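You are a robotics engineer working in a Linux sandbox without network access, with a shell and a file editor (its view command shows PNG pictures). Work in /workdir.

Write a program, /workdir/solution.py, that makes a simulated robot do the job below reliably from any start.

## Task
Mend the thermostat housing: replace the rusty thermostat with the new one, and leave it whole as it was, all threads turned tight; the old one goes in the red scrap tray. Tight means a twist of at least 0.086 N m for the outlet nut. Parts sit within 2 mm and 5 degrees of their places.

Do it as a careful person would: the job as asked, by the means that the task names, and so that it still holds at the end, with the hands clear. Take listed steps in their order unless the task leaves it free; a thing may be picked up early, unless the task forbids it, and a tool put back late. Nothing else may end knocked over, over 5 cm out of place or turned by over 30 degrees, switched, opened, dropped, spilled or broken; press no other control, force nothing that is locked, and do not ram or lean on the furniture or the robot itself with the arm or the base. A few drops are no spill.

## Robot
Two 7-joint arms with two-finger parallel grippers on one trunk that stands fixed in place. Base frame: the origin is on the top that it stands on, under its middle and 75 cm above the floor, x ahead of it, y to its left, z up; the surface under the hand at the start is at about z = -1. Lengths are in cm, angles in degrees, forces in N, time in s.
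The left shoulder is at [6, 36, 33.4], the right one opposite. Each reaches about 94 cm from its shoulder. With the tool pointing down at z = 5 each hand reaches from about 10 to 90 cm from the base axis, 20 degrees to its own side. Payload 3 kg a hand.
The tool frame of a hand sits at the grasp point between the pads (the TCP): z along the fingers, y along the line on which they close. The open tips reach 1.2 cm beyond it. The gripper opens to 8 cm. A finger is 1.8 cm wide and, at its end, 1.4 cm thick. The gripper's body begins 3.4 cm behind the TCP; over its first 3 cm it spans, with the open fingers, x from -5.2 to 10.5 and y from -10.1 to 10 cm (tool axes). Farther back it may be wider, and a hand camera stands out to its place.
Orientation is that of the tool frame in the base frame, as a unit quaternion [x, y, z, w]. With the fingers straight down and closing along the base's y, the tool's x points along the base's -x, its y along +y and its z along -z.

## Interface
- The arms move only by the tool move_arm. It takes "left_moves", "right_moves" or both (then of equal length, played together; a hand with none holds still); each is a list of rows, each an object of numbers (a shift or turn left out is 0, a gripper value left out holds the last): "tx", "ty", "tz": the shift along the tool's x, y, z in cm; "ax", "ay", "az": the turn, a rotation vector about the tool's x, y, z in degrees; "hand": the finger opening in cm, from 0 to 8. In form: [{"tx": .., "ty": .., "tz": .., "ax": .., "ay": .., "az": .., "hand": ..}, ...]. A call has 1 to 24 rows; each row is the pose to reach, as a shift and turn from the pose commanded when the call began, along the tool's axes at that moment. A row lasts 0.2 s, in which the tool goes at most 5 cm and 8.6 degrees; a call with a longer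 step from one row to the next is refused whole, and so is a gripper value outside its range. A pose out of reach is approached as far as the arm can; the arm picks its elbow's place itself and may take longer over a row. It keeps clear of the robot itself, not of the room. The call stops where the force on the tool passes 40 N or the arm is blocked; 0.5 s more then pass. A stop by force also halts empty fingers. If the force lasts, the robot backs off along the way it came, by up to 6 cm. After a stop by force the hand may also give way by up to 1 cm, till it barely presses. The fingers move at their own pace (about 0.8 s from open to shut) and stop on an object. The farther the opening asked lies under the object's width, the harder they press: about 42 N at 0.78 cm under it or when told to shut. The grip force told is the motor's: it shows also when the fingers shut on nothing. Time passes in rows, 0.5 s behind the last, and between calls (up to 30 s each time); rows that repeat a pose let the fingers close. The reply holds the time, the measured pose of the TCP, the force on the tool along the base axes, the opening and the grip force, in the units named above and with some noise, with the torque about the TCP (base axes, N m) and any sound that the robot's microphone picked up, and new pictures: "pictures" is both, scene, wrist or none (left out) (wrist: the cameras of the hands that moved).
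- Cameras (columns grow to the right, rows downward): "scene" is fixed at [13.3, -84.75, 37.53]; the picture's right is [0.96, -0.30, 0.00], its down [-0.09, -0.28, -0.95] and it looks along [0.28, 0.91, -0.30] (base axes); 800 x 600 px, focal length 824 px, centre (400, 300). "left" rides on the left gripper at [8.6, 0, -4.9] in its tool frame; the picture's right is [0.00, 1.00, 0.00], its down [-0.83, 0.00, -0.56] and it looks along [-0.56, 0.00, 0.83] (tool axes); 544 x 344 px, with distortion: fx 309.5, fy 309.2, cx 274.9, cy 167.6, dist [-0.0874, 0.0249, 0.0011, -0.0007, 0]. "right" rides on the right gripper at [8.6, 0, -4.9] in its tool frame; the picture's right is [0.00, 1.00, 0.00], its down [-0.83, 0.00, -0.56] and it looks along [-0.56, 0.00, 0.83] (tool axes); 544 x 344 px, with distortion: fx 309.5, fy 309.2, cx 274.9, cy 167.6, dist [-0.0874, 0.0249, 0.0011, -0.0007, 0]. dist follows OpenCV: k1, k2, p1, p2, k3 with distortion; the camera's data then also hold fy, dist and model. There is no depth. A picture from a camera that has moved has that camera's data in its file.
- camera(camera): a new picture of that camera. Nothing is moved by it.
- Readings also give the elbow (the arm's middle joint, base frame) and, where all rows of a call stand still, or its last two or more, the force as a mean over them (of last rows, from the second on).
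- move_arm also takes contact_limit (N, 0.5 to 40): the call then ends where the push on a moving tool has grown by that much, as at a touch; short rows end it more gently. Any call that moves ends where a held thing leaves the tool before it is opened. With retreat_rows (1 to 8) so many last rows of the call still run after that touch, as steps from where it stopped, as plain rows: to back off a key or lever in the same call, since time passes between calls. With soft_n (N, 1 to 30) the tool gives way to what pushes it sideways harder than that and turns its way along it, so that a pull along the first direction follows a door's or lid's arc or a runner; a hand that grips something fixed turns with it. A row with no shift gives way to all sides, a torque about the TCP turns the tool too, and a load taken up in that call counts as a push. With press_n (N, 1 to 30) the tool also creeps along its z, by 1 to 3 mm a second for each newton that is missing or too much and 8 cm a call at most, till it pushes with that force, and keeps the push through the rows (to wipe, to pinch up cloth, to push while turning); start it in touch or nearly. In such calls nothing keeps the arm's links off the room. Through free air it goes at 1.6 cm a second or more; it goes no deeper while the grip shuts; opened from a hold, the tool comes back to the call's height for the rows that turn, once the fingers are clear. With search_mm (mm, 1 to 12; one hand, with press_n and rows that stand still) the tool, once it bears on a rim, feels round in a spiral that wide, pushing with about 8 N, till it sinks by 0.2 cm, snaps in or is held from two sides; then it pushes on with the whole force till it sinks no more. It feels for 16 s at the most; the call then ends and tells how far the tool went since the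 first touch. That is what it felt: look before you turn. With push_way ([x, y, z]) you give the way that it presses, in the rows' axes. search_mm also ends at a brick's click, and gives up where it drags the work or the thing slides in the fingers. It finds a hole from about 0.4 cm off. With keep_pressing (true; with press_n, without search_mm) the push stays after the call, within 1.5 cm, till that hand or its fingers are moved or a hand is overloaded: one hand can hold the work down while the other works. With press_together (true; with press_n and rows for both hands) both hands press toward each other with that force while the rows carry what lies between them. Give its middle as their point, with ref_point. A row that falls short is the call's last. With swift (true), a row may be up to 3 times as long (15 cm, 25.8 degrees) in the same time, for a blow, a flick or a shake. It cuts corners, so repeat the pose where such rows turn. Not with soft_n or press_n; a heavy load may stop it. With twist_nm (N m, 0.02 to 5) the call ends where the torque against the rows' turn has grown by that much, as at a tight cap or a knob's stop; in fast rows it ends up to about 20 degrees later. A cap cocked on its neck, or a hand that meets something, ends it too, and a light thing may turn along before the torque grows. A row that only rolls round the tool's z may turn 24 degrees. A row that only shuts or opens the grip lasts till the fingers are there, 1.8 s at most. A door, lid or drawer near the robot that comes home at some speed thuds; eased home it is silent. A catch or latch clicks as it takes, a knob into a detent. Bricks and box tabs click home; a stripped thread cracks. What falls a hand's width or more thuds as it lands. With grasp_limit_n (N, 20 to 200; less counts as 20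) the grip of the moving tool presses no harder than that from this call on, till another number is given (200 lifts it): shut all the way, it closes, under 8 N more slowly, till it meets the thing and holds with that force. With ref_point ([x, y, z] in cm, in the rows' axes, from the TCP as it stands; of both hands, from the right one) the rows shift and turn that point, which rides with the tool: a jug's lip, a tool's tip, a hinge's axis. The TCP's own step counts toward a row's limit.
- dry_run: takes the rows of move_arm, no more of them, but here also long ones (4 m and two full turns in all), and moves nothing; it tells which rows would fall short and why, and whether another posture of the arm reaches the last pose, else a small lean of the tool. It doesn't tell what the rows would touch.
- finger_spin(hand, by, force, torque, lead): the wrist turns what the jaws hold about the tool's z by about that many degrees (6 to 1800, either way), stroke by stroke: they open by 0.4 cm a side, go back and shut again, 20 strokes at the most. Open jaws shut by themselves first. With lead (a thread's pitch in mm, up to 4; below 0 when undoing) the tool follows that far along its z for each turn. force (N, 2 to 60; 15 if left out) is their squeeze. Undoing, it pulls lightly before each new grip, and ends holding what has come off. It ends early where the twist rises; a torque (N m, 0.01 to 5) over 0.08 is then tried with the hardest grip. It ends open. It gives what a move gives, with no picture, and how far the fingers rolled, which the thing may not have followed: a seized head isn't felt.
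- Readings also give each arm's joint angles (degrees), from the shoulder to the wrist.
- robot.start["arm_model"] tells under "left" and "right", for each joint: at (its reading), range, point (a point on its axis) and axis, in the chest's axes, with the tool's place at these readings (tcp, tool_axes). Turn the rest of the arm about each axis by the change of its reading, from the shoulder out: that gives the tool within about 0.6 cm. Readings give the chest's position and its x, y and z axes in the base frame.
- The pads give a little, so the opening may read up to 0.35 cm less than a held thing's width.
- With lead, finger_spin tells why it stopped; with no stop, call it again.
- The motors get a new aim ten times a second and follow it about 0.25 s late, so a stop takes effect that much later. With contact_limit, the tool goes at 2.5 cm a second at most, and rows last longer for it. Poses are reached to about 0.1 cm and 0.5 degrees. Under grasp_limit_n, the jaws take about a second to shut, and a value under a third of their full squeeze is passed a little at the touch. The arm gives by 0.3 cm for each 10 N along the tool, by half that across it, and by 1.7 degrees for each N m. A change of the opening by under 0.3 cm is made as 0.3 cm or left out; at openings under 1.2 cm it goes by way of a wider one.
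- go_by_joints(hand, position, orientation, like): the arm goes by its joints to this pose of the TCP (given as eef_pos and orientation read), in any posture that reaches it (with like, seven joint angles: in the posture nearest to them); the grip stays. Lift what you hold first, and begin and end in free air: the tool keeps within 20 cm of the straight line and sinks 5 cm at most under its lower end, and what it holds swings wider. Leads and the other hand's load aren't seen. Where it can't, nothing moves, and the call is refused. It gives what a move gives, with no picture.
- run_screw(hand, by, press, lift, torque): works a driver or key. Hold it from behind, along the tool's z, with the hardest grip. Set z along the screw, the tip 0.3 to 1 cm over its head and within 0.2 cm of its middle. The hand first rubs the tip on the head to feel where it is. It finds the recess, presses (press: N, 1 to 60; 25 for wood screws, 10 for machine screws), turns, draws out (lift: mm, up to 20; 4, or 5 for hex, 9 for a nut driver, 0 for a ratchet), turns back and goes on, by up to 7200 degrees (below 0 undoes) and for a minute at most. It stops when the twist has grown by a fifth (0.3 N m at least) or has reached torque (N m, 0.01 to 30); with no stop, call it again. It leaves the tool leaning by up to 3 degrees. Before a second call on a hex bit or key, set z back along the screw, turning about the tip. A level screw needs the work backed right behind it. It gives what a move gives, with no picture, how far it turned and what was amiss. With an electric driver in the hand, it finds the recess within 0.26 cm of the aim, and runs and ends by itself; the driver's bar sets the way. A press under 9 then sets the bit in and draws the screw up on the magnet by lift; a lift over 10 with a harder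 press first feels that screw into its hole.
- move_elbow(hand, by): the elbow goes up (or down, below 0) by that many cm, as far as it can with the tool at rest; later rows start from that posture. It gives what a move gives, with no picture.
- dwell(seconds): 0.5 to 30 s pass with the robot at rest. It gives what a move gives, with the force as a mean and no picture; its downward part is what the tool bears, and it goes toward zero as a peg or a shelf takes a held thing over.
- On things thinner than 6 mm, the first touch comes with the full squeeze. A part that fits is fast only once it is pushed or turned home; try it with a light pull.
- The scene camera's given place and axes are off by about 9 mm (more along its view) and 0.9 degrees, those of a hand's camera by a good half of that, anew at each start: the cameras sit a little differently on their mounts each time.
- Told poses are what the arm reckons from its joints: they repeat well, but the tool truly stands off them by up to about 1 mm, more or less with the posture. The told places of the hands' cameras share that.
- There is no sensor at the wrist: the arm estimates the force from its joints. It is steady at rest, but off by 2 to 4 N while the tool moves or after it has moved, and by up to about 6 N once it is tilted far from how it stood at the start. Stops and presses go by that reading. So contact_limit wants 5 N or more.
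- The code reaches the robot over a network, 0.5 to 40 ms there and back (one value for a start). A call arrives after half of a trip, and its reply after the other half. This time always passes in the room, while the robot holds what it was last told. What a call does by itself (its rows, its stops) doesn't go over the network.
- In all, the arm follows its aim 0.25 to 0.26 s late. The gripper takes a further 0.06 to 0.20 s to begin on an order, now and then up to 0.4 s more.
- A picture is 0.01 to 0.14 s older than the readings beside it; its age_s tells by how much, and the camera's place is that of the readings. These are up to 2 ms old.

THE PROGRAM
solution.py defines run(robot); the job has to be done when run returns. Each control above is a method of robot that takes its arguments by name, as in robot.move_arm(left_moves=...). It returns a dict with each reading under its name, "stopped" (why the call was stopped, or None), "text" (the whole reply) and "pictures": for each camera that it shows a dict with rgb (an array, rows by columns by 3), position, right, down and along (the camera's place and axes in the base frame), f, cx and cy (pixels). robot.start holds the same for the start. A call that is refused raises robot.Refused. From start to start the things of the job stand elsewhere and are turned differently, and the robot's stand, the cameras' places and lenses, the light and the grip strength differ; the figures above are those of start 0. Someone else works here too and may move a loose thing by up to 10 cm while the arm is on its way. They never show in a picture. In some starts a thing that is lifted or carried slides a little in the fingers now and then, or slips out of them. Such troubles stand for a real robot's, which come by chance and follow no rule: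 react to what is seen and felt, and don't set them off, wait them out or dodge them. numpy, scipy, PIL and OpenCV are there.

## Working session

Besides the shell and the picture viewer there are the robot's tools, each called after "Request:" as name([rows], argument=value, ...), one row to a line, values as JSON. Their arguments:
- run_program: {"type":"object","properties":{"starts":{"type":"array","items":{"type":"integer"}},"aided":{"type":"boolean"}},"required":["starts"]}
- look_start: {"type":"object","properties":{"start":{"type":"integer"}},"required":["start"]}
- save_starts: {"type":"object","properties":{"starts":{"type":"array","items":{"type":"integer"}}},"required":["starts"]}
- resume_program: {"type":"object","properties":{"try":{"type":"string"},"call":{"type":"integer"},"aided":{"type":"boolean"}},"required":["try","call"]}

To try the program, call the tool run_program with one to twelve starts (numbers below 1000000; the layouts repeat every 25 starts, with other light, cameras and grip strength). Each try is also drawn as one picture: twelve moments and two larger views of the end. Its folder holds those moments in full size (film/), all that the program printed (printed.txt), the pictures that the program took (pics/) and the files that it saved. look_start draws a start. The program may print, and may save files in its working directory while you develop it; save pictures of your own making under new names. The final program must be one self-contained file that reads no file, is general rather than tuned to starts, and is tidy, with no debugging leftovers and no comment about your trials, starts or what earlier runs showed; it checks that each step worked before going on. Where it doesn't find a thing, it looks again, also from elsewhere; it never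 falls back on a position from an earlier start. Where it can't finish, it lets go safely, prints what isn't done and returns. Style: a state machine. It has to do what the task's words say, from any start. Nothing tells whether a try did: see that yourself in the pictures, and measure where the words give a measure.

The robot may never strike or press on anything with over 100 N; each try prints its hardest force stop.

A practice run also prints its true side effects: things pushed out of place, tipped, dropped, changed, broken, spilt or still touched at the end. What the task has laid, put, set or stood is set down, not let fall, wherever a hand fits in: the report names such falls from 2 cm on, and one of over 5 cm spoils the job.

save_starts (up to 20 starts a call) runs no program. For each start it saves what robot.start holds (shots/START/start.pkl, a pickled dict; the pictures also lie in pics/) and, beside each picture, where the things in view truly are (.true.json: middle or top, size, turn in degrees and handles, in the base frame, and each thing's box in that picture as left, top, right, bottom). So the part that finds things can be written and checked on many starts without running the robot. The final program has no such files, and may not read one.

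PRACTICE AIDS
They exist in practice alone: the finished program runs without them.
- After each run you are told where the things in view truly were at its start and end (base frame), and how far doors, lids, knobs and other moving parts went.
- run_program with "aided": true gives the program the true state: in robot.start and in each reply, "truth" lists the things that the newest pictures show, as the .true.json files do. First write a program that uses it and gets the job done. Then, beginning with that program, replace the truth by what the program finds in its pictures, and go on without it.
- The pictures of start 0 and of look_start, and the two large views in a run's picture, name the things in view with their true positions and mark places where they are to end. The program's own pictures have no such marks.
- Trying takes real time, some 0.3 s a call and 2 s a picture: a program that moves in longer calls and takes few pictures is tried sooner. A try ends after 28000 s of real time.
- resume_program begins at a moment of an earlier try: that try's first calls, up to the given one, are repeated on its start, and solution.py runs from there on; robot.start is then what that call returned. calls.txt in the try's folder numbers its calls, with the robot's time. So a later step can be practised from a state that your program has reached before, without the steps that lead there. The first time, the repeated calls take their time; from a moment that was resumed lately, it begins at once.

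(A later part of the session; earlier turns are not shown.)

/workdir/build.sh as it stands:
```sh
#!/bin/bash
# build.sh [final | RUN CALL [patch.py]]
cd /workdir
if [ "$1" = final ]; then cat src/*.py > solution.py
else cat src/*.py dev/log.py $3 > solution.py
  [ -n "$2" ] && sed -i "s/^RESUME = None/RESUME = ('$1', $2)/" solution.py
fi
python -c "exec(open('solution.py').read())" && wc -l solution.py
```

```bash
cd /workdir && cat src/f_see.py; cat dev/log.py; cat dev/drop.py; cat dev/p1.py
```

```text
# ---------------------------------------------------------------- seeing

# Mean and spread of log(red / green), log(blue / green) and log brightness, each relative to the blue table top.
PAINTS = {
    'table': ((0.0, 0.0, -0.1), (0.06, 0.055, 0.5)),
    'grey': ((0.20, -0.24, 0.45), (0.06, 0.07, 0.40)),
    'black': ((0.19, -0.20, -0.9), (0.08, 0.09, 0.45)),
    'brass': ((0.38, -0.85, 0.25), (0.08, 0.22, 0.5)),
    'rust': ((0.75, -0.7, -0.15), (0.18, 0.2, 0.5)),
    'green': ((-0.85, -0.85, 0.0), (0.35, 0.25, 0.5)),
    'red': ((1.4, -0.25, -0.4), (0.35, 0.15, 0.55))}
MIXES = {'plain': {'grey': 1, 'black': 1}, 'rubber': {'grey': 0.5, 'black': 1}, 'brown': {'rust': 1, 'brass': 1}}
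LOOKALIKES = {'grey': ('grey', 'rubber'), 'black': ('black', 'rubber'),
              'brass': ('brass', 'brown'), 'brown': ('brass', 'brown')}
MOUNT_LEEWAY = np.array([0.4, 0.4, 0.8, 0.008, 0.008, 0.008])


class Picture:
    """A hand camera's picture, with the odds of each paint at each pixel."""

    def __init__(self, shot, arm, body):
        self.arm = arm
        self.told = frame_at(shot['position'])
        self.told[:3, :3] = np.column_stack([shot['right'], shot['down'], shot['along']])
        self.focus, self.centre = np.array([shot['f'], shot['fy']]), np.array([shot['cx'], shot['cy']])
        self.distortion = shot['dist']
        self.fingers = Thing('fingers', finger_solids(arm.gap), arm.frame)
        self.rgb = cv2.GaussianBlur(np.float32(shot['rgb']), (0, 0), 0.7)
        red, green, blue = np.moveaxis(np.log(self.rgb + 4), 2, 0)
        colour = np.stack([red - green, blue - green, (red + green + blue) / 3], -1)
        known = arm.table_colour
        blueness = np.percentile((blue - red)[green > 3.5], 88) if known is None else known[1] - known[0]
        bluish = (blue - red > blueness - 0.15) & (green > 3.5)
        if known is None or bluish.mean() > 0.03:
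            arm.table_colour = np.median(colour[bluish], 0)
        colour -= arm.table_colour
        odds = [(1 + (((colour - np.float32(mean)) / np.float32(spread)) ** 2).sum(2) / 8) ** -5.5 / np.prod(spread)
                for mean, spread in PAINTS.values()]
        self.odds = dict(zip(PAINTS, np.float32(odds / (sum(odds) + 1e-3))))
        for mix, shares in MIXES.items():
            self.odds[mix] = sum(share * self.odds[paint] for paint, share in shares.items())
        self.clear = np.ones(self.rgb.shape[:2], np.float32)
        ball = rings([(0.5, -1), (1.1, -0.4), (1.1, 0.4), (0.5, 1)], 8)
        for a, b, radius in body:
            self.hide(np.vstack([a + radius * ball, b + radius * ball]))
        self.beside_robot = self.clear > 0
        for solid in self.fingers.solids:
            self.hide(carried(arm.frame, solid.corners * (1, 1, 1.3)))

    def hide(self, corners):
        corners = corners[within(self.frame, corners)[:, 2] > 1]
        if len(corners):
            cv2.fillConvexPoly(self.clear, cv2.convexHull(np.int32(self.pixels(corners))), 0)

    def hide_thing(self, thing, paints=None):
        for solid in thing.solids:
            if paints is None or solid.paint in paints:
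                self.hide(carried(thing.frame, solid.corners))

    @property
    def frame(self):
        return self.told @ nudge(self.arm.mount)

    def pixels(self, points):
        local = within(self.frame, points)
        x, y = np.moveaxis(local[..., :2] / np.maximum(local[..., 2:], 0.1), -1, 0)
        k1, k2, p1, p2, _ = self.distortion
        r2 = np.minimum(x * x + y * y, 2)
        scale = 1 + k1 * r2 + k2 * r2 * r2 + 2 * (p1 * np.clip(y, -2, 2) + p2 * np.clip(x, -2, 2))
        return np.stack([x * scale + p2 * r2, y * scale + p1 * r2], -1) * self.focus + self.centre

    def shows(self, points, margin=4):
        pixels = self.pixels(points)
        inside = np.clip(pixels, margin, np.subtract(self.rgb.shape[1::-1], 1 + margin))
        return (pixels == inside).all(-1) & self.beside_robot[np.int32(inside[..., 1]), np.int32(inside[..., 0])]

    def outline(self, thing, others, spacing):
        """Points on a thing's visible outline, the step of one pixel outward at each, and the paint inside."""
        camera = self.frame
        points, steps, owners = [np.zeros((0, 3))], [np.zeros((0, 3))], []
        for index, solid in enumerate(thing.solids):
            corners = carried(thing.frame, solid.corners)
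            local = within(camera, corners)
            if not solid.crisp or local[:, 2].min() < 0.5:
                continue
            flat = local[:, :2] / local[:, 2:] * self.focus
            hull = cv2.convexHull(np.float32(flat), returnPoints=False)[:, 0]
            after = np.roll(hull, -1)
            lengths = np.minimum(np.linalg.norm(flat[after] - flat[hull], axis=1), 600)
            along = np.interp(np.arange(0.5, lengths.sum(), spacing), np.r_[0, lengths.cumsum()], range(len(hull) + 1))
            edge = along.astype(int)
            tangents = corners[after[edge]] - corners[hull[edge]]
            found = corners[hull[edge]] + (along - edge)[:, None] * tangents
            outward = np.cross(tangents, found - camera[:3, 3])
            size = within(camera, found)[:, 2:] / self.focus[0]
            points.append(found)
            steps.append(size * outward / np.linalg.norm(outward, axis=1, keepdims=True))
            owners += [index] * len(found)
        points, steps, owners = np.concatenate(points), np.concatenate(steps), np.array(owners, int)
        seen = self.shows(points)
        points, steps, owners = points[seen], steps[seen], owners[seen]
        targets = np.concatenate([points + offset * steps for offset in (-0.5, 0.5, 2.5)])
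        solids, met, _ = first_hits([thing, *others], camera[:3, 3], targets)
        paints = np.array([solid.paint for solid in solids] + [''])
        inner, outer, beyond = met.reshape(3, -1)
        keep = (inner == owners) & (paints[outer] != paints[owners]) & (paints[beyond] == paints[outer])
        return points[keep], steps[keep], paints[owners[keep]]

    def edges(self, points, steps, paints, reach):
        """How many pixels outward of each outline point the picture has its edge, and how sure that is."""
        offsets = np.arange(-reach - 3, reach + 4)
        where = np.float32(self.pixels(points[:, None] + offsets[:, None] * steps[:, None]))
        colours = cv2.remap(self.rgb, where, None, cv2.INTER_LINEAR, borderMode=cv2.BORDER_REPLICATE)
        odds = np.zeros(where.shape[:2])
        for paint in set(paints):
            odds[paints == paint] = cv2.remap(self.odds[paint], where[paints == paint], None, cv2.INTER_LINEAR)
        slope = np.linalg.norm(colours[:, 3:-1] - colours[:, 1:-3], axis=2)
        before, here, after = slope[:, :-2], slope[:, 1:-1], slope[:, 2:]
        inside, outside = np.maximum(odds[:, :-6], odds[:, 1:-5]), np.minimum(odds[:, 5:-1], odds[:, 6:])
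        sure = (here > before) * (here >= after) * here / (here + 10) * np.clip(1.5 * (inside - outside), 0, 1)
        best = np.arange(len(points)), np.argmax(sure / (1 + (offsets[3:-3] / reach) ** 2), 1)
        shift = 0.5 * (after - before)[best] / np.maximum((2 * here - before - after)[best], 1e-3)
        return offsets[3:-3][best[1]] + np.clip(shift, -0.5, 0.5), sure[best]


def levers(frame, points, ways):
    """How far the points go along their ways for each shift and turn of a frame that carries them."""
    ways = ways @ frame[:3, :3]
    return np.hstack([ways, np.cross(within(frame, points), ways)])


def align(pictures, thing, others, freedom, yaw=0.0, calibrate=False, reaches=(10, 6, 4, 3, 2), lax=1.0):
    """Move a thing till its outline lies on the pictures' edges. Returns the share that does.

    The freedom is how far it may shift and turn, along level axes at the yaw. Calibrating also moves the camera.
    """
    arm = pictures[0].arm
    frame, pivot = thing.frame, frame_at(thing.place, yaw)
    leeway = np.r_[freedom[:3], np.radians(freedom[3:]), MOUNT_LEEWAY * calibrate]
    change, share = np.r_[np.zeros(6), arm.mount * calibrate], 0.0
    for reach in reaches:
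        rows, misses, weights, slack = [], [], [], []
        for picture in pictures:
            jobs = [(thing, [*others, picture.fingers], 1)] + [(picture.fingers, [], 0)] * calibrate
            for measured, hiding, moves in jobs:
                points, steps, paints = picture.outline(measured, hiding, 3.0)
                if len(points):
                    miss, sure = picture.edges(points, steps, paints, reach)
                    gain = steps / (steps ** 2).sum(1, keepdims=True)
                    rows.append(np.hstack([moves * levers(pivot, points, gain), -levers(picture.frame, points, gain)]))
                    misses.append(miss)
                    weights.append(sure)
                    slack.append(1.0 + 0.04 * np.linalg.norm(gain, axis=1))
        if sum(map(len, rows)) < 10:
            return 0.0
        rows, misses, weights = np.concatenate(rows), np.concatenate(misses), np.concatenate(weights)
        wanted, scaled, left = misses + rows @ change, rows * leeway, misses
        for scale in reach * np.array([1, 0.5, 0.3, 0.3]):
            weighted = scaled.T * weights / (1 + (left / scale) ** 2) ** 2 / 2.0
            change = leeway * np.linalg.solve(weighted @ scaled + np.eye(12), weighted @ wanted)
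            left = wanted - rows @ change
        share = np.mean((abs(left) < lax * np.concatenate(slack)) & (weights > 0.15))
        thing.frame = pivot @ nudge(change[:6]) @ np.linalg.inv(pivot) @ frame
        if calibrate:
            arm.mount = change[6:]
    return share


def plan_view(pictures, points, paints):
    """The odds of each paint at a grid of points, over all the pictures that show them."""
    total, count = [0.015] * len(paints), 0.1
    for picture in pictures:
        where = np.float32(picture.pixels(points))
        shown = cv2.remap(picture.clear, where, None, cv2.INTER_NEAREST)
        total = [known + shown * cv2.remap(picture.odds[paint], where, None, cv2.INTER_LINEAR)
                 for known, paint in zip(total, paints)]
        count = count + shown
    return [known / count for known in total]


def probes(thing, eye, ground):
    """Points on a thing and on the ground round it as seen from the eye, and their paints."""
    corners = carried(thing.frame, thing.corners)
    floor = corners[:, 2].min()
    shadow = (eye + (corners - eye) * (eye[2] - floor) / (eye[2] - corners[:, 2:]))[:, :2]
    margin = 0.16 * np.ptp(shadow, axis=0)
    xs, ys = np.linspace(shadow.min(0) - margin, shadow.max(0) + margin, 30).T
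    targets = np.stack([*np.meshgrid(xs, ys), np.full((30, 30), floor)], -1).reshape(-1, 3)
    solids, met, points = first_hits([thing], eye, targets)
    away, nearest = ndimage.distance_transform_edt(met.reshape(30, 30) < 0, return_indices=True)
    heights = points.reshape(30, 30, 3)[tuple(nearest)].reshape(-1, 3)[:, 2:]
    keep = (away.ravel() < 3.2) & (away.ravel() != 1)
    points = eye + (targets - eye) * (eye[2] - heights) / (eye[2] - floor)
    return points[keep], [solids[index].paint if index >= 0 else ground for index in met[keep]]


def likely_frames(pictures, thing, frames, span, cell, ground, count):
    """The best matches of a thing's paints among the frames, each shifted by up to span in x and y."""
    centre = frames[0][:3, 3]
    eye = pictures[0].frame[:3, 3] if len(pictures) == 1 else centre + (0, 0, 200)
    sets = [probes(Thing(thing.name, thing.solids, frame), eye, ground) for frame in frames]
    sets = [(np.int32(np.round((points - centre) / (cell, cell, 2 * cell))), paints) for points, paints in sets]
    pad = max(abs(cells[:, :2]).max() for cells, _ in sets)
    half = np.int32(np.divide(span, cell))
    grid = np.stack(np.meshgrid(*(cell * np.arange(-n - pad, n + pad + 1) for n in half), 0, indexing='ij'), -1)
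    wanted = {(level, paint) for cells, paints in sets for level, paint in zip(cells[:, 2], paints)}
    layers = {}
    for level in {level for level, _ in wanted}:
        keys = [key for key in wanted if key[0] == level]
        points = grid[:, :, 0] + centre + (0, 0, 2 * cell * level)
        layers.update(zip(keys, plan_view(pictures, points, [paint for _, paint in keys])))
    scores = []
    for cells, paints in sets:
        sums = {paint: np.zeros(2 * half + 1, np.float32) for paint in set(paints)}
        for (i, j, level), paint in zip(cells + (pad, pad, 0), paints):
            sums[paint] += layers[level, paint][i:i + 2 * half[0] + 1, j:j + 2 * half[1] + 1]
        scores.append(np.average([np.log(0.05 + total / paints.count(paint)) for paint, total in sums.items()], 0,
                                 [min(paints.count(paint), 8) for paint in sums]))
    scores, found = np.array(scores), []
    for _ in range(count):
        k, i, j = np.unravel_index(scores.argmax(), scores.shape)
        found.append((np.exp(scores[k, i, j]), frame_at((*cell * ((i, j) - half), 0)) @ frames[k]))
        for layer, frame in zip(scores, frames):
            if angle_between(frame, frames[k]) < 35:
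                cv2.circle(layer, (int(j), int(i)), int(0.6 * thing.radius / cell), -9, -1)
    return found


def spot(pictures, thing, frames, span, others, count, rise=0.0):
    """Put a thing where its paints and its outline match best, but not on one of its kind. Returns how well they do."""
    cell, results = 0.25 * thing.radius ** 0.5, []
    for score, thing.frame in likely_frames(pictures, thing, frames, span, cell, 'table', count):
        if not results or score > 0.7 * results[0][1]:
            share = align(pictures, thing, others, (2, 2, rise, 0, 0, 10), reaches=(10, 6, 4, 3))
            if not any(other.name == thing.name and np.linalg.norm(other.place - thing.place) < 1 for other in others):
                results.append((share * score, score, thing.frame))
    match, _, thing.frame = max(results, key=lambda result: result[0], default=(0, 0, frames[0]))
    return match


def likely_places(pictures, part, others, low, high):
    """The places in a box where the pictures show most of a part's paint that is not another thing's."""
    paint = part.solids[0].paint
    for picture, thing in product(pictures, others):
        picture.hide_thing(thing, ('plain', *LOOKALIKES[paint]))
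    cell = 0.3 * part.radius ** 0.5
    grid = np.stack(np.meshgrid(*(np.arange(*ends, cell) for ends in zip(low, high)), indexing='ij'), -1)
    votes = np.prod([0.2 + plan_view([picture], grid.reshape(len(grid), -1, 3), [paint])[0] for picture in pictures], 0)
    votes = ndimage.gaussian_filter(votes.reshape(grid.shape[:3]), 0.4 * part.radius / cell, mode='constant')
    peaks = votes == ndimage.maximum_filter(votes, 5)
    return grid[peaks][np.argsort(-votes[peaks])[:30]]


def tumble(pictures, part, others, place):
    """Turn a part about a place into the way that it lies in the pictures. Returns how well it matches them."""
    leans, sway = (range(0, 181, 30), 20) if part.wide else (NUT_RESTS, 2)
    freedom, rough, fine = (1, 1, 1, sway, sway, 20), [], []
    for lean, roll in product(leans, range(0, part.period, 30)):
        for way in np.linspace(0, 360, max(1, round(12 * heading(lean)[1])), endpoint=False):
            turn = frame_at(place, way) @ nudge([0, 0, 0, 0, np.radians(lean), 0]) @ frame_at(0, roll)
            part.frame = turn @ frame_at(-part.corners.mean(0))
            rough.append((align(pictures, part, others, freedom, reaches=(16, 10, 6, 4)), part.frame))
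    for _, part.frame in sorted(rough, key=lambda result: -result[0])[:10]:
        fine.append((align(pictures, part, others, freedom, reaches=(6, 4, 3, 2, 2), lax=0.35), part.frame))
    _, part.frame = max(fine, key=lambda result: result[0])
    return align(pictures, part, others, freedom, reaches=[2])


def seat_camera(pictures):
    """Find roughly how the camera sits on its mount, from the fingers that it shows."""
    arm, fingers = pictures[0].arm, pictures[0].fingers
    shifts = np.mgrid[-1.4:1.5:0.1, -1.4:1.5:0.1, -2.4:2.5:0.15].reshape(3, -1).T
    points, steps, paints = pictures[0].outline(fingers, [], 12)
    scores = np.zeros(len(shifts))
    for point, step, paint in zip(points, steps, paints):
        moved = point - shifts @ pictures[0].frame[:3, :3].T
        where = np.float32(pictures[0].pixels(np.stack([moved - 3 * step, moved + 3 * step])))
        for picture in pictures:
            inside, outside = cv2.remap(picture.odds[paint], where, None, cv2.INTER_LINEAR, None, cv2.BORDER_REPLICATE)
            scores += inside * (1.2 - outside)
    arm.mount = np.r_[arm.mount[:3] + shifts[scores.argmax()], np.zeros(3)]


# ================================================================ development layer
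import pickle, time, os, traceback, functools
cv2.setNumThreads(1)
np.set_printoptions(precision=2, suppress=True, linewidth=220)
RESUME = None
def PATCH(job): pass
class Proxy:
    def __init__(s, robot): s.r, s.start, s.Refused, s.n, s.clock, s.truth = robot, robot.start, robot.Refused, 0, 0, []
    def __getattr__(s, name):
        def call(**kw):
            s.n += 1
            rep = getattr(s.r, name)(**kw)
            s.clock = rep.get('clock', s.clock)
            if rep.get('truth'): s.truth = rep['truth']
            if name in ('move_arm', 'go_by_joints'):
                ex = ' | '.join(l for l in rep['text'].split('\n') if not l.startswith(('clock', 'left', 'right', 'chest')))
                if rep['stopped'] or 'sound' in ex.lower() or 'hear' in ex.lower(): say('!!', name, ex[:300])
            if name == 'dry_run' and 'fall short' in rep['text']: say('dry:', rep['text'][:160].replace('\n', ' '))
            return rep
        return call
NUT_IN_JAWS = np.array([[-1, 0, 0, 0], [0, 1, 0, 0], [0, 0, -1, 1.5], [0, 0, 0, 1.0]])
P = None; DEPTH = 0; LOOKS = []
def say(*a): print(f'{P.n:4d} {P.clock:6.0f}', ' ' * DEPTH, *[round(float(x), 2) if isinstance(x, float) else x for x in a], flush=True)
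NAMES = {'housing': 'thermostat housing', 'outlet': 'water outlet', 'nut': 'outlet nut', 'scrap tray': 'red scrap tray'}
def truth_of(thing, frame=None):
    frame = thing.frame if frame is None else frame
    T = [np.array([*t.get('centre', t.get('top')), t['yaw'], t.get('tilt', 0)]) for t in P.truth if t['name'] == NAMES.get(thing.name, thing.name)]
    if not T: return ''
    t = min(T, key=lambda t: np.linalg.norm(t[:3] - frame[:3, 3]))
    mid = {'housing': (-.63, -.43, 4.2), 'outlet': (1.25, 0, 3), 'nut': (0, 0, .55), 'scrap tray': (0, 0, 1.5), 'leaflet': (9.65, 0, 13.25)}.get(thing.name, (0, 0, 2.08))
    return f'err {carried(frame, np.array(mid)) - t[:3]} {wrap(bearing(frame[:, 0]) - t[3] - 90, thing.period):.1f} tilt {t[4]:.0f}'
def trace(cls, name, after=None, before=None):
    f = getattr(cls, name) if cls else globals()[name]
    @functools.wraps(f)
    def g(*a, **k):
        global DEPTH
        if before: say(name, *before(*a, **k))
        DEPTH += 1
        try: r = f(*a, **k)
        except Trouble as e:
            if not getattr(e, 'told', 0): e.told = 1; say('TROUBLE in', name, e, *LAST.pop('cost', []))
            raise
        finally: DEPTH -= 1
        if after:
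            out = after(r, *a, **k)
            if out is not None: say(name, *out)
        return r
    if cls: setattr(cls, name, g)
    else: globals()[name] = g
LAST = {}
def _al(r, pics, thing, *a, **k): LAST['share'], LAST['frame'] = r, thing.frame
trace(None, 'align', _al)
trace(None, 'spot', lambda r, p, t, *a, **k: (t.name, r, t.place, t.yaw, t.lean, truth_of(t)))
trace(None, 'tumble', lambda r, p, t, o, place: (t.name, r, 'at', place, t.place, 'lean', t.lean, 'way', bearing(t.frame[:, 2]), truth_of(t)))
trace(None, 'likely_places', lambda r, p, t, *a: (t.name, len(p), *r[:4], 'true', *[(x.get('centre', x.get('top')), x.get('tilt', 0)) for x in P.truth if x['name'] == NAMES.get(t.name, t.name)]))
trace(None, 'seat_camera', lambda r, p: (p[0].arm.side, p[0].arm.mount[:3]))
def _look(r, b, *a):
    LOOKS.append(dict(n=P.n, side=r.arm.side, frame=r.arm.frame, gap=r.arm.gap, mount=r.arm.mount, colour=r.arm.table_colour, truth=P.truth, joints=[x.joints for x in b.arms],
                      things=[(t.name, t.frame, [(q.name, f) for q, f in t.parts.items()]) for t in b.around(None)], held=bool(b.held)))
trace(Bench, 'look', _look)
trace(Bench, 'sees', lambda r, b, t, *p: (t.name, r, LAST['share'], t.place, t.yaw, truth_of(t)))
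_rt = Bench.rate
def _rate(b, arm, *a, **k):
    LAST['in'] = LAST.get('in', 0) + 1
    r = _rt(b, arm, *a, **k)
    LAST['in'] -= 1
    if not LAST['in']: LAST.setdefault('cost', []).append(f'{arm.side[0]}{r[0].min():.0f}')
    return r
Bench.rate = _rate
trace(Bench, 'approach', lambda r, b, tasks, *a, **k: (b.arm.side, b.arm.pose, 'cost', *LAST.pop('cost'), 'q', b.arm.joints.round()))
trace(Bench, 'take_up', before=lambda b, arm: (arm.side,))
trace(Bench, 'calibrate', lambda r, b, t: (LAST['share'], b.arm.mount[:3], np.degrees(b.arm.mount[3:]), t.place, truth_of(t)))
trace(Arm, 'settle', lambda r, a, pose, tol: (a.position - pose[:3], wrap(pose_of(a.frame) - pose)[3:], 'F', a.force))
trace(Fitter, 'grasp', lambda r, b, part: (part.name, b.arm.gap, b.arm.reply[b.arm.side + '_grasp_force'], b.hold[:3, 3], 'F', b.arm.force))
def _hold(r, b, pic):
    f = np.linalg.inv(b.arm.frame) @ LAST['frame']
    return (b.held.name, LAST['share'], 'gap', b.arm.gap, 'fit', f[:3, 3], Rotation.from_matrix(f[:3, :3] @ LAST['hold'][:3, :3].T).as_rotvec(degrees=True).round(1), 'hold', LAST['hold'][:3, 3], 'SLID' if b.hold is not LAST['hold'] else '', truth_of(b.held))
_ch = Fitter.check_hold
def _ch2(b, pic):
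    LAST['hold'] = b.hold
    return _ch(b, pic)
Fitter.check_hold = _ch2
trace(Fitter, 'check_hold', _hold)
def _move(r, a, *path, **k):
    if k.get('step', 9) <= 0.2: return (a.position - a.pose[:3], 'F', a.force, a.gap)
trace(Arm, 'go', _move)
def _play(r, a, poses, openings=None, **k):
    if len(poses) == 1 and openings is None: LAST.setdefault('steps', []).append(f'{a.gap * 100 - 100:.0f}/{a.twist * 100:.0f}')
trace(Arm, 'play', _play)
trace(Fitter, 'is_threaded', lambda r, b, h: (r, LAST['share'], carried(LAST['frame'], within(h.frame, b.arm.pose[:3])) - b.arm.pose[:3], np.degrees(np.arccos(min(LAST['frame'][2, 2], 1)))))
trace(Fitter, 'sits', lambda r, b, part, pic: (part.name, r, LAST['share'], carried(part.frame - b.frame(part), part.corners.mean(0)), part.lean, truth_of(part, b.frame(part))))
def _pt(r, arm, a, b):
    n = Thing('nut', NUT, arm.frame @ NUT_IN_JAWS, 60)
    return (b - a, r, *LAST.pop('steps', [])[-26:], truth_of(n), 'hyaw', [t['yaw'] for t in P.truth if 'housing' in t['name']])
_wr = wrench_nut
def wrench_nut(*a, **k):
    LAST.pop('steps', 0)
    return _wr(*a, **k)
trace(None, 'wrench_nut', _pt)
trace(None, 'plan_view', lambda r, p, pts, paints: (int((r[0] > .4).sum()), r[0].max()) if paints == ['rust'] else None)
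class Saver(pickle.Pickler):
    def persistent_id(s, o): return 'robot' if o is P else o.__name__ if isinstance(o, type) and globals().get(o.__name__) is o and o.__name__ != 'Counter' else None
class Loader(pickle.Unpickler):
    def persistent_load(s, i): return P if i == 'robot' else globals()[i]
def _state(state):
    def before(job):
        with open(f'ck{P.n}.pkl', 'wb') as f: Saver(f).dump((job, state.name))
        pickle.dump(LOOKS, open('looks.pkl', 'wb'))
        return ('=========', f'cpu {time.process_time():.0f}')
    return before
for _s in State:
    if hasattr(Job, _s.name.lower()) and _s.name != 'CHOOSE': trace(Job, _s.name.lower(), before=_state(_s))
_run = run
def run(robot):
    global P
    P = Proxy(robot)
    try:
        if RESUME:
            P.n = RESUME[1]
            job, name = Loader(open(f'/workdir/runs/{RESUME[0]}/ck{RESUME[1]}.pkl', 'rb')).load()
            PATCH(job)
            job.work(State[name])
        else: _run(P)
    except Exception: print(traceback.format_exc()[-1500:])
    pickle.dump(LOOKS, open('looks.pkl', 'wb'))
    say('END')
_print = print
def print(*a, flush=False):
    with open('log.txt', 'a') as f: _print(*a, file=f)
    if not flush and a[0].startswith(('Done', 'Not', 'Trace')): _print(*a)

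# forced drops
DROP = dict(p=0.5, rows=None, count=0, most=3)
_g = Fitter.grasp
def _grasp(b, part):
    _g(b, part)
    rng = DROP.setdefault('rng', np.random.default_rng(int(abs(b.arms[0].robot.start['left_eef_pos'][0]) * 1000) + P.n))
    DROP['bench'] = b
    DROP['rows'] = int(rng.uniform(2, 36)) if rng.random() < DROP['p'] * (part.lean < 10) and DROP['count'] < DROP['most'] else None
Fitter.grasp = _grasp
_pl = Arm.play
def _playd(a, poses, openings=None, **k):
    if DROP['rows'] is None or not DROP['bench'].held: return _pl(a, poses, openings, **k)
    if DROP['rows'] > len(poses):
        DROP['rows'] -= len(poses)
        return _pl(a, poses, openings, **k)
    n, DROP['rows'] = DROP['rows'], None
    DROP['count'] += 1
    _pl(a, poses[:n], None, **k)
    say('DROP', DROP['bench'].held.name, a.pose, 'from housing', *[np.linalg.norm(t.place[:2] - a.pose[:2]).round(1) for t in DROP['bench'].things if t.name == 'housing'])
    _pl(a, [a.pose], [a.gap + 0.5])
    _pl(a, [raised(a.pose, 1.5), raised(a.pose, 3)])
    _pl(a, [a.pose], [0])
    return 'made drop'
Arm.play = _playd
def PATCH(job):
    b = job.bench
    if not hasattr(b, 'workplace'): b.workplace, b.origins = Thing('workplace', Job(P).housing.solids, job.housing.frame), []
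```

```bash
cd /workdir && cat dev/sim.py; cat dev/batch.sh; cat /tmp/S.sh; cat dev/off.py; cat dev/tr.sh; cat dev/dr.sh; ls /tmp/*.py
```

```text
# planning-only simulator: sim.py mode drops first last [-v]
import os
exec(open('/workdir/dev/off.py').read().replace('/workdir/src', os.environ.get('SRC', '/workdir/src')))
import functools, traceback
cv2.setNumThreads(1)
BASES = pickle.load(open('/workdir/dev/bases.pkl', 'rb'))
class W: pass
def say(*a):
    W.log.append(' '.join(str(round(float(x), 1) if isinstance(x, float) else x) for x in a))
    if W.verbose: _print(W.log[-1], flush=True)
_print = print
def print(*a): say(*a)
def put(a, q):
    T = link_frames(q, a.side)[7]; a.joints = np.array(q, float); a.frame = T; a.position = T[:3, 3]; a.axes = T[:3, :3]
RESTS = {'nut': [(0, .75), (98, .15), (180, .1)], 'outlet': [(0, .8), (114, .2)], 'housing': [(0, 1)], 't': [(0, .5), (65, .4), (143, .1)]}
def posed(part, xy, lean, way, roll):
    f = frame_at((*xy, 0), way) @ nudge([0, 0, 0, 0, np.radians(lean), 0]) @ frame_at(0, roll)
    f[2, 3] = W.b.table - carried(f, part.corners)[:, 2].min(); return f
def clear_of(part, frame, others, m=0.1):
    t = Thing('x', part.solids, frame)
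    return all(o.distance(carried(frame, t.corners), 3).min() > m and t.distance(carried(o.frame, o.corners), 3).min() > m for o in others)
def land(part, frame, gentle=False):
    R = RESTS.get(part.name, RESTS['t']); rng = W.rng; lean0 = np.degrees(np.arccos(np.clip(frame[2, 2], -1, 1)))
    others = [t for t in W.b.things if t is not part]
    for k in range(400):
        lean = R[rng.choice(len(R), p=[p for _, p in R])][0]; way = rng.uniform(0, 360)
        if gentle: lean, way = (0 if lean0 < TIPPING else min([l for l, _ in R[1:]] or [0], key=lambda l: abs(l - lean0))), bearing(frame[:, 2])
        roll = {'nut': 30, 'outlet': 60}.get(part.name, 0) if lean else bearing(frame[:, 0]) - way + rng.normal() * 5
        f = posed(part, frame[:2, 3] + rng.normal(size=2) * ((0.1 if gentle else 1.0) + 0.05 * k), lean, way, roll)
        if clear_of(part, f, others): break
    W.true[part] = f; say('LANDS', part.name, f[:3, 3], lean, 'gaps', [(o.name[:3], round(float(o.distance(carried(f, part.corners), 3).min()), 1)) for o in others if o.distance(carried(f, part.corners), 3).min() < 5])
def play(a, poses, openings=None, **k):
    poses = np.array(poses); b = W.b; stop = None
    if b.held and W.rows is not None and np.linalg.norm(poses[-1, :2] - a.pose[:2]) > 2:
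        if W.rows <= len(poses): poses, stop = poses[:W.rows], 'left the tool'
        W.rows = None if stop else W.rows - len(poses)
    track, short = roll_out(a.joints, np.vstack([poses, poses[-1:], poses[-1:]])[None], a.side)
    put(a, track[0, -1])
    if openings: a.gap = openings[-1] or (b.held.grip.width if b.held and b.held not in W.true else W.width if not b.held else 0)
    if stop:
        W.drops -= 1; a.gap = 0; land(b.held, a.frame @ b.hold)
    if not stop and not a.stands_at(poses[-1], 1.5, 4.0): stop = 'fell short'
    if stop: a.adopt(); return stop
    a.pose = poses[-1]; a.aim = a.pose[:3], tool_axes(a.pose)
Arm.play = play
Arm.reaches = lambda a, path: roll_out(a.joints, np.array(subdivide([turned(a.pose, 360 * round((path[0][3] - a.pose[3]) / 360)), *path], 6, 15))[None], a.side)[1].max() < 1.5
def take_posture(a, q): put(a, q); a.adopt()
Arm.take_posture = take_posture
Fitter.is_threaded = lambda a, h: W.b.held is not None
Arm.settle = lambda a, pose, tol: a.move(pose)
def spin_nut(arm, flats): arm.move(turned(arm.pose, 30), turned(arm.pose, -30), raised(arm.pose, flats * PITCH / 6), turn=20)
def wrench_nut(arm, a, b): return 0.2 if b < a else None
def align(*a, **k): return 1.0
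class Pic:
    def __init__(s, arm): s.arm = arm; s.centre = (arm.frame @ (8.6, 0, -4.9, 1))[:3]; s.along = arm.axes @ (-.56, 0, .83)
    def has(s, p): d = p - s.centre; return d @ s.along / np.linalg.norm(d) > 0.84
def _look(b, arm=None):
    if b.held: b.held.frame = b.arm.frame @ b.hold
    return Pic(arm or b.arm)
Bench.look = _look
def _sees(b, t, *pics):
    f = W.true.get(t, t.frame)
    if not any(p.has(f[:3, 3] + (0, 0, h)) for p in pics for h in (0, 3, 6)): return False
    if np.degrees(np.arccos(np.clip(f[:3, 2] @ t.frame[:3, 2], -1, 1))) > 12: return False
    t.frame = f; W.true.pop(t, 0); return True
Bench.sees = _sees
def likely_places(pics, part, others, low, high):
    c = carried(W.true[part], part.corners.mean(0))
    return np.array([c if (c > low).all() and (c < high).all() and any(p.has(c) for p in pics) else (low + high) / 2])
def tumble(pics, part, others, place):
    if np.linalg.norm(carried(W.true[part], part.corners.mean(0)) - place) > 2: return 0
    part.frame = W.true.pop(part); return 1
Fitter.check_bare = lambda *a: None
Fitter.sits = lambda *a: True
Job.is_scrapped = lambda j: True
def wrapm(cls, name, before=None, after=None):
    f = getattr(cls, name)
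    @functools.wraps(f)
    def g(*a, **k):
        if before: before(*a, **k)
        r = f(*a, **k)
        if after: after(r, *a, **k)
        return r
    setattr(cls, name, g)
def _g0(b, part): W.width = part.grip.width; W.grasps += 1
def _g1(r, b, part):
    W.rows = int(W.rng.uniform(1, 20)) if W.drops > 0 and W.rng.random() < W.p else None
    say('  grasp', part.name)
wrapm(Fitter, 'grasp', _g0, _g1)
def _lose(r, b, part, why):
    if part not in W.true: land(part, part.frame, True)
wrapm(Bench, 'lose', after=_lose)
_rt = Bench.rate
def _rate(b, arm, *a, **k):
    W.depth += 1; r = _rt(b, arm, *a, **k); W.depth -= 1
    if not W.depth: W.cost.append(f'{arm.side[0]}{r[0].min():.0f}'); W.rated.append(r)
    return r
Bench.rate = _rate
def _tv(b, way, *a):
    c = min(cs[i] for cs, ws in W.rated if ws.shape[1:] == way.shape for i in np.nonzero((ws == way).all((1, 2)))[0])
    W.worst = max(W.worst, c); W.hard += c > 30
    say('  go', b.arm.side, way[ABOVE + 1].round(), f'c={c:.0f} top={way[:, 2].max():.0f}', *W.cost); W.cost = []
wrapm(Bench, 'travel', _tv)
_ap = Bench.approach
def _ap2(b, *a, **k):
    W.rated = []
    try: return _ap(b, *a, **k)
    except OutOfReach: say('  oor', sys._getframe(1).f_code.co_name, *W.cost); W.cost = []; raise
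Bench.approach = _ap2
wrapm(Bench, 'take_up', lambda b, arm: say('  take_up', arm.side))
def _st(s):
    def before(j):
        say(s.name); W.states.append(s.name); W.cks.append(pickle.dumps((j, W.true, s.name)))
        if len(W.states) > 90: raise SystemError
    return before
for _s in State:
    if hasattr(Job, _s.name.lower()) and _s.name != 'CHOOSE': wrapm(Job, _s.name.lower(), _st(_s))
def make(seed, mode):
    rng = np.random.default_rng(seed); keys = sorted(BASES); B = BASES[keys[seed % len(keys)]]
    J = Job(FakeRobot()); b = J.bench; T = [J.housing, J.tray, J.leaflet, J.new]
    b.table, b.bare, b.wall = B['table'], B['bare'].copy(), B['wall'].copy()
    for t, f in zip(T, B['frames']): t.frame = f
    for t, (s0, a0, s1, a1) in zip(T, [(.3, 1, 2.5, 30), (.4, 1, 2.5, 8), (.6, 1, .6, 1), (.3, 0, 4, 0)]):
        s, a = (s1, a1) if mode == 'wide' else (s0, a0)
        for _ in range(200):
            f = frame_at(t.place + (*rng.normal(size=2) * s, 0), t.yaw + rng.normal() * a); p = f[:2, 3]
            if mode != 'wide' or (clear_of(t, f, [o for o in T if o is not t], 2.5) and np.linalg.norm(p) > (20 if t is J.housing else 13)
                                  and np.hypot(p[0] - 6, abs(p[1]) - 36) > 16.5): t.frame = f; break
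    return J, rng
def simulate(seed, mode, drops, verbose=False):
    J, W.rng = make(seed, mode); W.J, W.b = J, J.bench
    W.true, W.rows, W.width, W.drops, W.p, W.log, W.verbose = {}, None, 0, drops, .3, [], verbose
    W.depth, W.cost, W.worst, W.hard, W.states, W.grasps, W.cks, W.rated = 0, [], 0, 0, [], 0, [], []
    t0 = time.process_time()
    try: J.work(State.CALIBRATE)
    except SystemError: say('Not done: endless')
    except Exception: say('Not done: ' + traceback.format_exc()[-600:])
    ok = W.log[-1].startswith('Done')
    tr = Counter(l for l in W.log if ': ' in l and l.split(':')[0].isupper() and not any(w in l for w in ('left the tool', 'slipped', 'askew')))
    _print(seed, f'L{sorted(BASES)[seed % len(BASES)]}', 'OK' if ok else 'FAIL', f'g{W.grasps} d{drops - W.drops} worst {W.worst:.0f} hard {W.hard} cpu {time.process_time() - t0:.0f}', *[f'[{v}x {k}]' for k, v in tr.items()], W.log[-1] if 'Error' in W.log[-1] or 'endless' in W.log[-1] else '', flush=True)
    os.makedirs('/tmp/sim', exist_ok=True); name = f'/tmp/sim/{mode}{drops}_{seed}'
    open(name + '.txt', 'w').write('\n'.join(W.log) + '\n')
    if tr or not ok: pickle.dump(W.cks, open(name + '.pkl', 'wb'))
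def state(name, k):
    J, W.true, s = pickle.loads(pickle.load(open(f'/tmp/sim/{name}.pkl', 'rb'))[k]); W.J, W.b = J, J.bench
    W.rows, W.width, W.drops, W.p, W.log, W.verbose, W.rng = None, 0, 0, 0, [], True, np.random.default_rng(0)
    W.depth, W.cost, W.worst, W.hard, W.states, W.grasps, W.cks, W.rated = 0, [], 0, 0, [], 0, [], []
    return J, s
if __name__ == '__main__' and len(sys.argv) > 3:
    a = [x for x in sys.argv[3:] if x != '-v']
    for seed in ([int(x) for x in a[0].split(',')] if len(a) == 1 else range(*map(int, a))): simulate(seed, sys.argv[1], int(sys.argv[2]), '-v' in sys.argv)
#!/bin/bash
# batch.sh mode drops first last
cd /workdir; export OMP_NUM_THREADS=1 OPENBLAS_NUM_THREADS=1
export SRC=/tmp/src_snap_$$; cp -r src $SRC
python dev/sim.py $1 $2 $3 $4 2 > /tmp/b_$$_0 2>&1 &
python dev/sim.py $1 $2 $(($3+1)) $4 2 > /tmp/b_$$_1 2>&1; wait
sort -n /tmp/b_$$_[01] > /tmp/res_$1$2.txt; rm -r $SRC
grep "FAIL\|\[" /tmp/res_$1$2.txt | cut -c1-200 | sed 's/no hand gets there/oor/g'
awk '{n++; ok+=$3=="OK"; g+=substr($4,2); d+=substr($5,2); w+=$7; h+=$9; c+=$11} END{print "'$1$2'", ok"/"n, "grasps", g/n, "drops", d/n, "worst", w/n, "hard", h/n, "cpu", c/n}' /tmp/res_$1$2.txt
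#!/bin/bash
awk -v a=$2 -v b=$3 '$1+0>=a && $1+0<=b' /workdir/runs/$1/log.txt | sed "s,head pan[^|]*| ,,; s,; the commanded.*,,; s,  *, ,g" | cut -c1-${4:-150}
import pickle, sys, time, glob, json
sys.path.insert(0,'/workdir')
from mont import mont
for _f in sorted(glob.glob('/workdir/src/*.py')): exec(compile(open(_f).read(),_f,'exec'))
np.set_printoptions(precision=2,suppress=True,linewidth=200)
NUT_IN_JAWS = np.array([[-1, 0, 0, 0], [0, 1, 0, 0], [0, 0, -1, 1.5], [0, 0, 0, 1.0]])
class FakeRobot:
    class Refused(Exception): pass
    def __init__(s):
        s.start={'stopped':None}
        for side in SIDES:
            T=link_frames(READY,side)[7]
            s.start.update({side+'_eef_pos':T[:3,3],side+'_orientation':Rotation.from_matrix(T[:3,:3]).as_quat(),side+'_joint angles':READY,side+'_finger_gap':8,side+'_wrist_force':[0,0,0],side+'_ft_torque':[0,0,0]})
def run_dir(run): return sorted(glob.glob(f'/workdir/runs/{run}'))[-1]
def looks(run): return pickle.load(open(run_dir(run)+'/looks.pkl','rb'))
def fresh(name):
    J=Job(FakeRobot()); t=next(t for t in [J.housing,J.outlet,J.old,J.new,J.tray,J.leaflet,*J.nuts] if t.name==name); t.bear({}); return t
def look(run,n):
    L=looks(run); k=int(np.argmin([abs(l['n']-n) for l in L])); l=L[k]; f=sorted((f for f in glob.glob(run_dir(run)+'/pics/*.png') if '/000_' not in f),key=lambda f:int(f.split('/')[-1].split('_')[0]))[k][:-4]
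    shot=json.load(open(f+'.json')); shot['rgb']=cv2.imread(f+'.png')[...,::-1]
    arm=Arm(FakeRobot(),l['side']); arm.frame,arm.gap,arm.mount,arm.table_colour=l['frame'],l['gap'],l['mount'],l['colour']
    body=MAST_CAPSULES+[c for q,s in zip(l['joints'],SIDES) for c in placed_capsules(q,s,3 if s==l['side'] else 7)]
    T=[]
    for name,fr,parts in l['things']:
        t=fresh(name); t.frame=fr; t.bear({fresh(a):b for a,b in parts})
        if fr is not None: T.append(t)
    return Picture(shot,arm,body),T,l
class Loader(pickle.Unpickler):
    def persistent_load(s,i): return FakeRobot() if i=='robot' else globals()[i]
def ck(run,n): return Loader(open(f'{run_dir(run)}/ck{n}.pkl','rb')).load()[0]
COL=dict(table=(160,80,20),grey=(170,170,170),black=(20,20,20),brass=(0,220,255),rust=(20,70,140),green=(0,200,0),red=(0,0,220))
def classes(p): return np.uint8(sum(p.odds[k][...,None]*np.array(COL[k]) for k in COL))
def draw(p,things,k=1.5,reach=3):
    im=cv2.resize(np.uint8(np.clip((p.rgb[...,::-1]/255)**0.8*255,0,255)),None,fx=k,fy=k,interpolation=cv2.INTER_CUBIC)
    A=[*things,p.fingers]
    for t in A:
        pts,st,pa=p.outline(t,[o for o in A if o is not t],4.0)
        if len(pts):
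            m,s=p.edges(pts,st,pa,reach)
            for u,mi,si in zip(p.pixels(pts),m,s):
                cv2.circle(im,tuple(np.int32(np.round(((u+.5)*k-.5)*8))),10 if k>1.5 else 6,(0,255,0) if si>.15 and abs(mi)<1.2 else (0,0,255) if si>.15 else (255,0,255),-1,cv2.LINE_AA,3)
    return im
def plan(J,extra=(),k=5):
    b=J.bench; im=np.zeros((120*k,131*k,3),np.uint8)+40
    im[np.kron(b.bare[::-1,::-1],np.ones((k,k)))>0]=(120,70,30)
    px=lambda P:np.int32(np.stack([(65.5-P[...,1])*k,(79.5-P[...,0])*k],-1))
    for t in b.things+([b.held] if b.held else []):
        for s in t.solids: cv2.fillConvexPoly(im,cv2.convexHull(px(carried(t.frame,s.corners))),COL.get(s.paint,(200,200,200)))
    for c,r in (((0,0),5),((-3,36),11),((-3,-36),11)): cv2.circle(im,px(np.array(c)),r*k,(255,255,255),2)
    w=b.wall; p=-w[2]*w[:2]; d=np.array([-w[1],w[0]]); cv2.line(im,px(p+99*d),px(p-99*d),(0,0,255),2)
    for p in extra: cv2.circle(im,px(np.array(p)),3,(0,255,0),-1)
    cv2.circle(im,px(b.arm.position),6,(255,0,255),2)
    return im[5*k:95*k]
#!/bin/bash
# tr.sh run k before after : the log round the k-th trouble
f=/workdir/runs/$1/log.txt; n=$(grep -n "TROUBLE" $f | sed -n "$2p" | cut -d: -f1); sed -n "$((n>$3?n-$3:1)),$((n+$4))p" $f | sed "s,head pan[^|]*| ,,; s,; the commanded.*,," | cut -c1-${5:-170}
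#!/bin/bash
for d in "$@"; do echo == $d; grep "DROP\|tumble\|TROUBLE\|stand_up ===\|!! " /workdir/runs/$d/log.txt | grep -v "made drop\|slipped out" | sed "s,head pan[^|]*| ,,; s,; the commanded.*,,; s,=======.*,,; s,  *, ,g" | cut -c1-170 | uniq -f2; done
/tmp/a.py
/tmp/c.py
/tmp/cross.py
/tmp/d.py
/tmp/e.py
/tmp/e1.py
/tmp/feas.py
/tmp/h.py
/tmp/lay.py
/tmp/list.py
/tmp/mont.py
/tmp/ov.py
/tmp/p.py
/tmp/probe.py
/tmp/probe2.py
/tmp/sub.py
/tmp/sv.py
/tmp/t1.py
/tmp/t2.py
/tmp/t3.py
/tmp/t4.py
/tmp/t5.py
/tmp/t6.py
/tmp/t7.py
/tmp/t8.py
/tmp/u1.py
/tmp/u2.py
/tmp/u3.py
/tmp/u4.py
/tmp/u5.py
/tmp/u6.py
/tmp/u7.py
/tmp/v.py
```

```bash
cd /workdir && ./build.sh final && cat /tmp/u5.py; echo ------; cat /tmp/u6.py; echo ------; cat /tmp/u7.py
```

```text
1893 solution.py
exec(open('/workdir/dev/off.py').read())
def last(run):
    return max(int(f.split('ck')[-1][:-4]) for f in glob.glob(run_dir(run)+'/ck*.pkl'))
for run in ('038_start209','038_start308','038_start302','038_start300','038_start215','038_start210','038_start211'):
    J=ck(run,last(run)); b=J.bench
    c=[t for t in b.things if not b.stands(t)] or sorted([t for t in b.things if t.name=='nut'],key=lambda t:np.linalg.norm(t.place-J.housing.place))
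    part=c[0]
    print(run,part.name,part.lean.round(),'rel housing',within(J.housing.frame,part.place),[p.name for p in J.housing.parts],[(t.name,t.place[:2].round()) for t in b.things])
    grips = list(product(np.arange(0, 360, 10), (-28,-15,0,15,30,38,45,52)))
    poses=np.array([grasp_pose(part, part.frame, *grip) for grip in grips])
    o=part.grip.opening
    F=np.array([(0,s*(o/2+y),z,0.9) for s in (-1,1) for y,z in ((0.6,0.1),(1.3,-1.3),(1.3,-2.6))])
    B=ARM_BALLS[ARM_BALLS[:,0]==7][:,1:]
    out=[]
    for S in (F,B):
        C=poses[:,None,:3]+np.einsum('pij,nj->pni',tool_axes(poses),S[:,:3])
        out.append(np.min([(t.distance(C,4.0)-S[:,3]).min(1) for t in b.things if t is not part],0))
    m=np.minimum(out[0]+.3,out[1])
    for k in np.argsort(-m)[:4]: print('   ',grips[k],out[0][k].round(2),out[1][k].round(2))
------
exec(open('/workdir/dev/off.py').read())
seen=json.load(open('/tmp/lay.json'))
G=np.stack(np.meshgrid(np.arange(-40.0,80),np.arange(-70.0,71),-0.5,indexing='ij'),-1)[:,:,0]
def sup(track,side,W):
    C=ball_centres(link_frames(track,side)); return (-(C[...,:2]@W[:,:2].T+W[:,2]).max(-1)-ARM_BALLS[:,4]).min(-1)
for k,run in sorted(seen.items(),key=lambda kv:int(kv[0])):
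    L=looks(run); P=[look(run,l['n'])[0] for l in L[:6]]
    lf=[f for n,f,_ in L[-1]['things'] if n=='leaflet'][0]
    yaw=bearing(lf[:,0]) if lf is not None else 0
    bare=ndimage.binary_opening(np.any([plan_view([p],G,['table'])[0]>0.5 for p in P],0))
    E=ConvexHull(G[bare][:,:2]).equations; W=E[E[:,:2]@heading(yaw)>0.85]
    main=W[np.argmax(W[:,:2]@carried(lf,np.array([15,0,0]))[:2]+W[:,2])]
    out=[]
    for side,i in (('left',0),('right',3)):
        q=L[i]['joints'][i//3]; s=SIDES[side]; row=[]
        pose=np.multiply(SURVEY_VIEWS[0][0],(1,s,1,s,1))
        for views in SURVEY_VIEWS:
            path=subdivide([pose]+[np.multiply(v,(1,s,1,s,1)) for v in views],4,7.5); pose=path[-1]
            tr,_=roll_out(q,np.array([path]),side); q=tr[0,-1]; row.append(sup(tr[0],side,W).min())
        sw=np.concatenate([np.linspace(a,b,12) for a,b in zip(SWING[:-1],SWING[1:])]); row.append(sup(sw,side,W).min())
        out.append(row)
    print(run,round(yaw),len(W),'wall',round(bearing(main)),round(-main[2],1),np.min(out,0).round(1))
------
exec(open('/workdir/dev/off.py').read())
for a,b in ((-35,150),(-42,155),(-45,158),(-48,158)):
    S=np.array([READY,[20,a,0,b,0,180-b-a,0],[-80,a,0,b,0,180-b-a,0],ASIDE],float)
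    sw=np.concatenate([np.linspace(p,q,20) for p,q in zip(S[:-1],S[1:])])
    own,C=self_clearance(sw,'left',ASIDE); own2,_=self_clearance(sw,'left',READY)
    print(a,b,pose_of(link_frames(S[1],'left')[7]),[((C[...,:2]@heading(t))+ARM_BALLS[:,4]).max().round(1) for t in (0,9,15,180,165)],own.min().round(1),own2[20:].min().round(1),(C[...,2]-ARM_BALLS[:,4]).min().round(1))
print(pose_of(link_frames(READY,'left')[7]))
```

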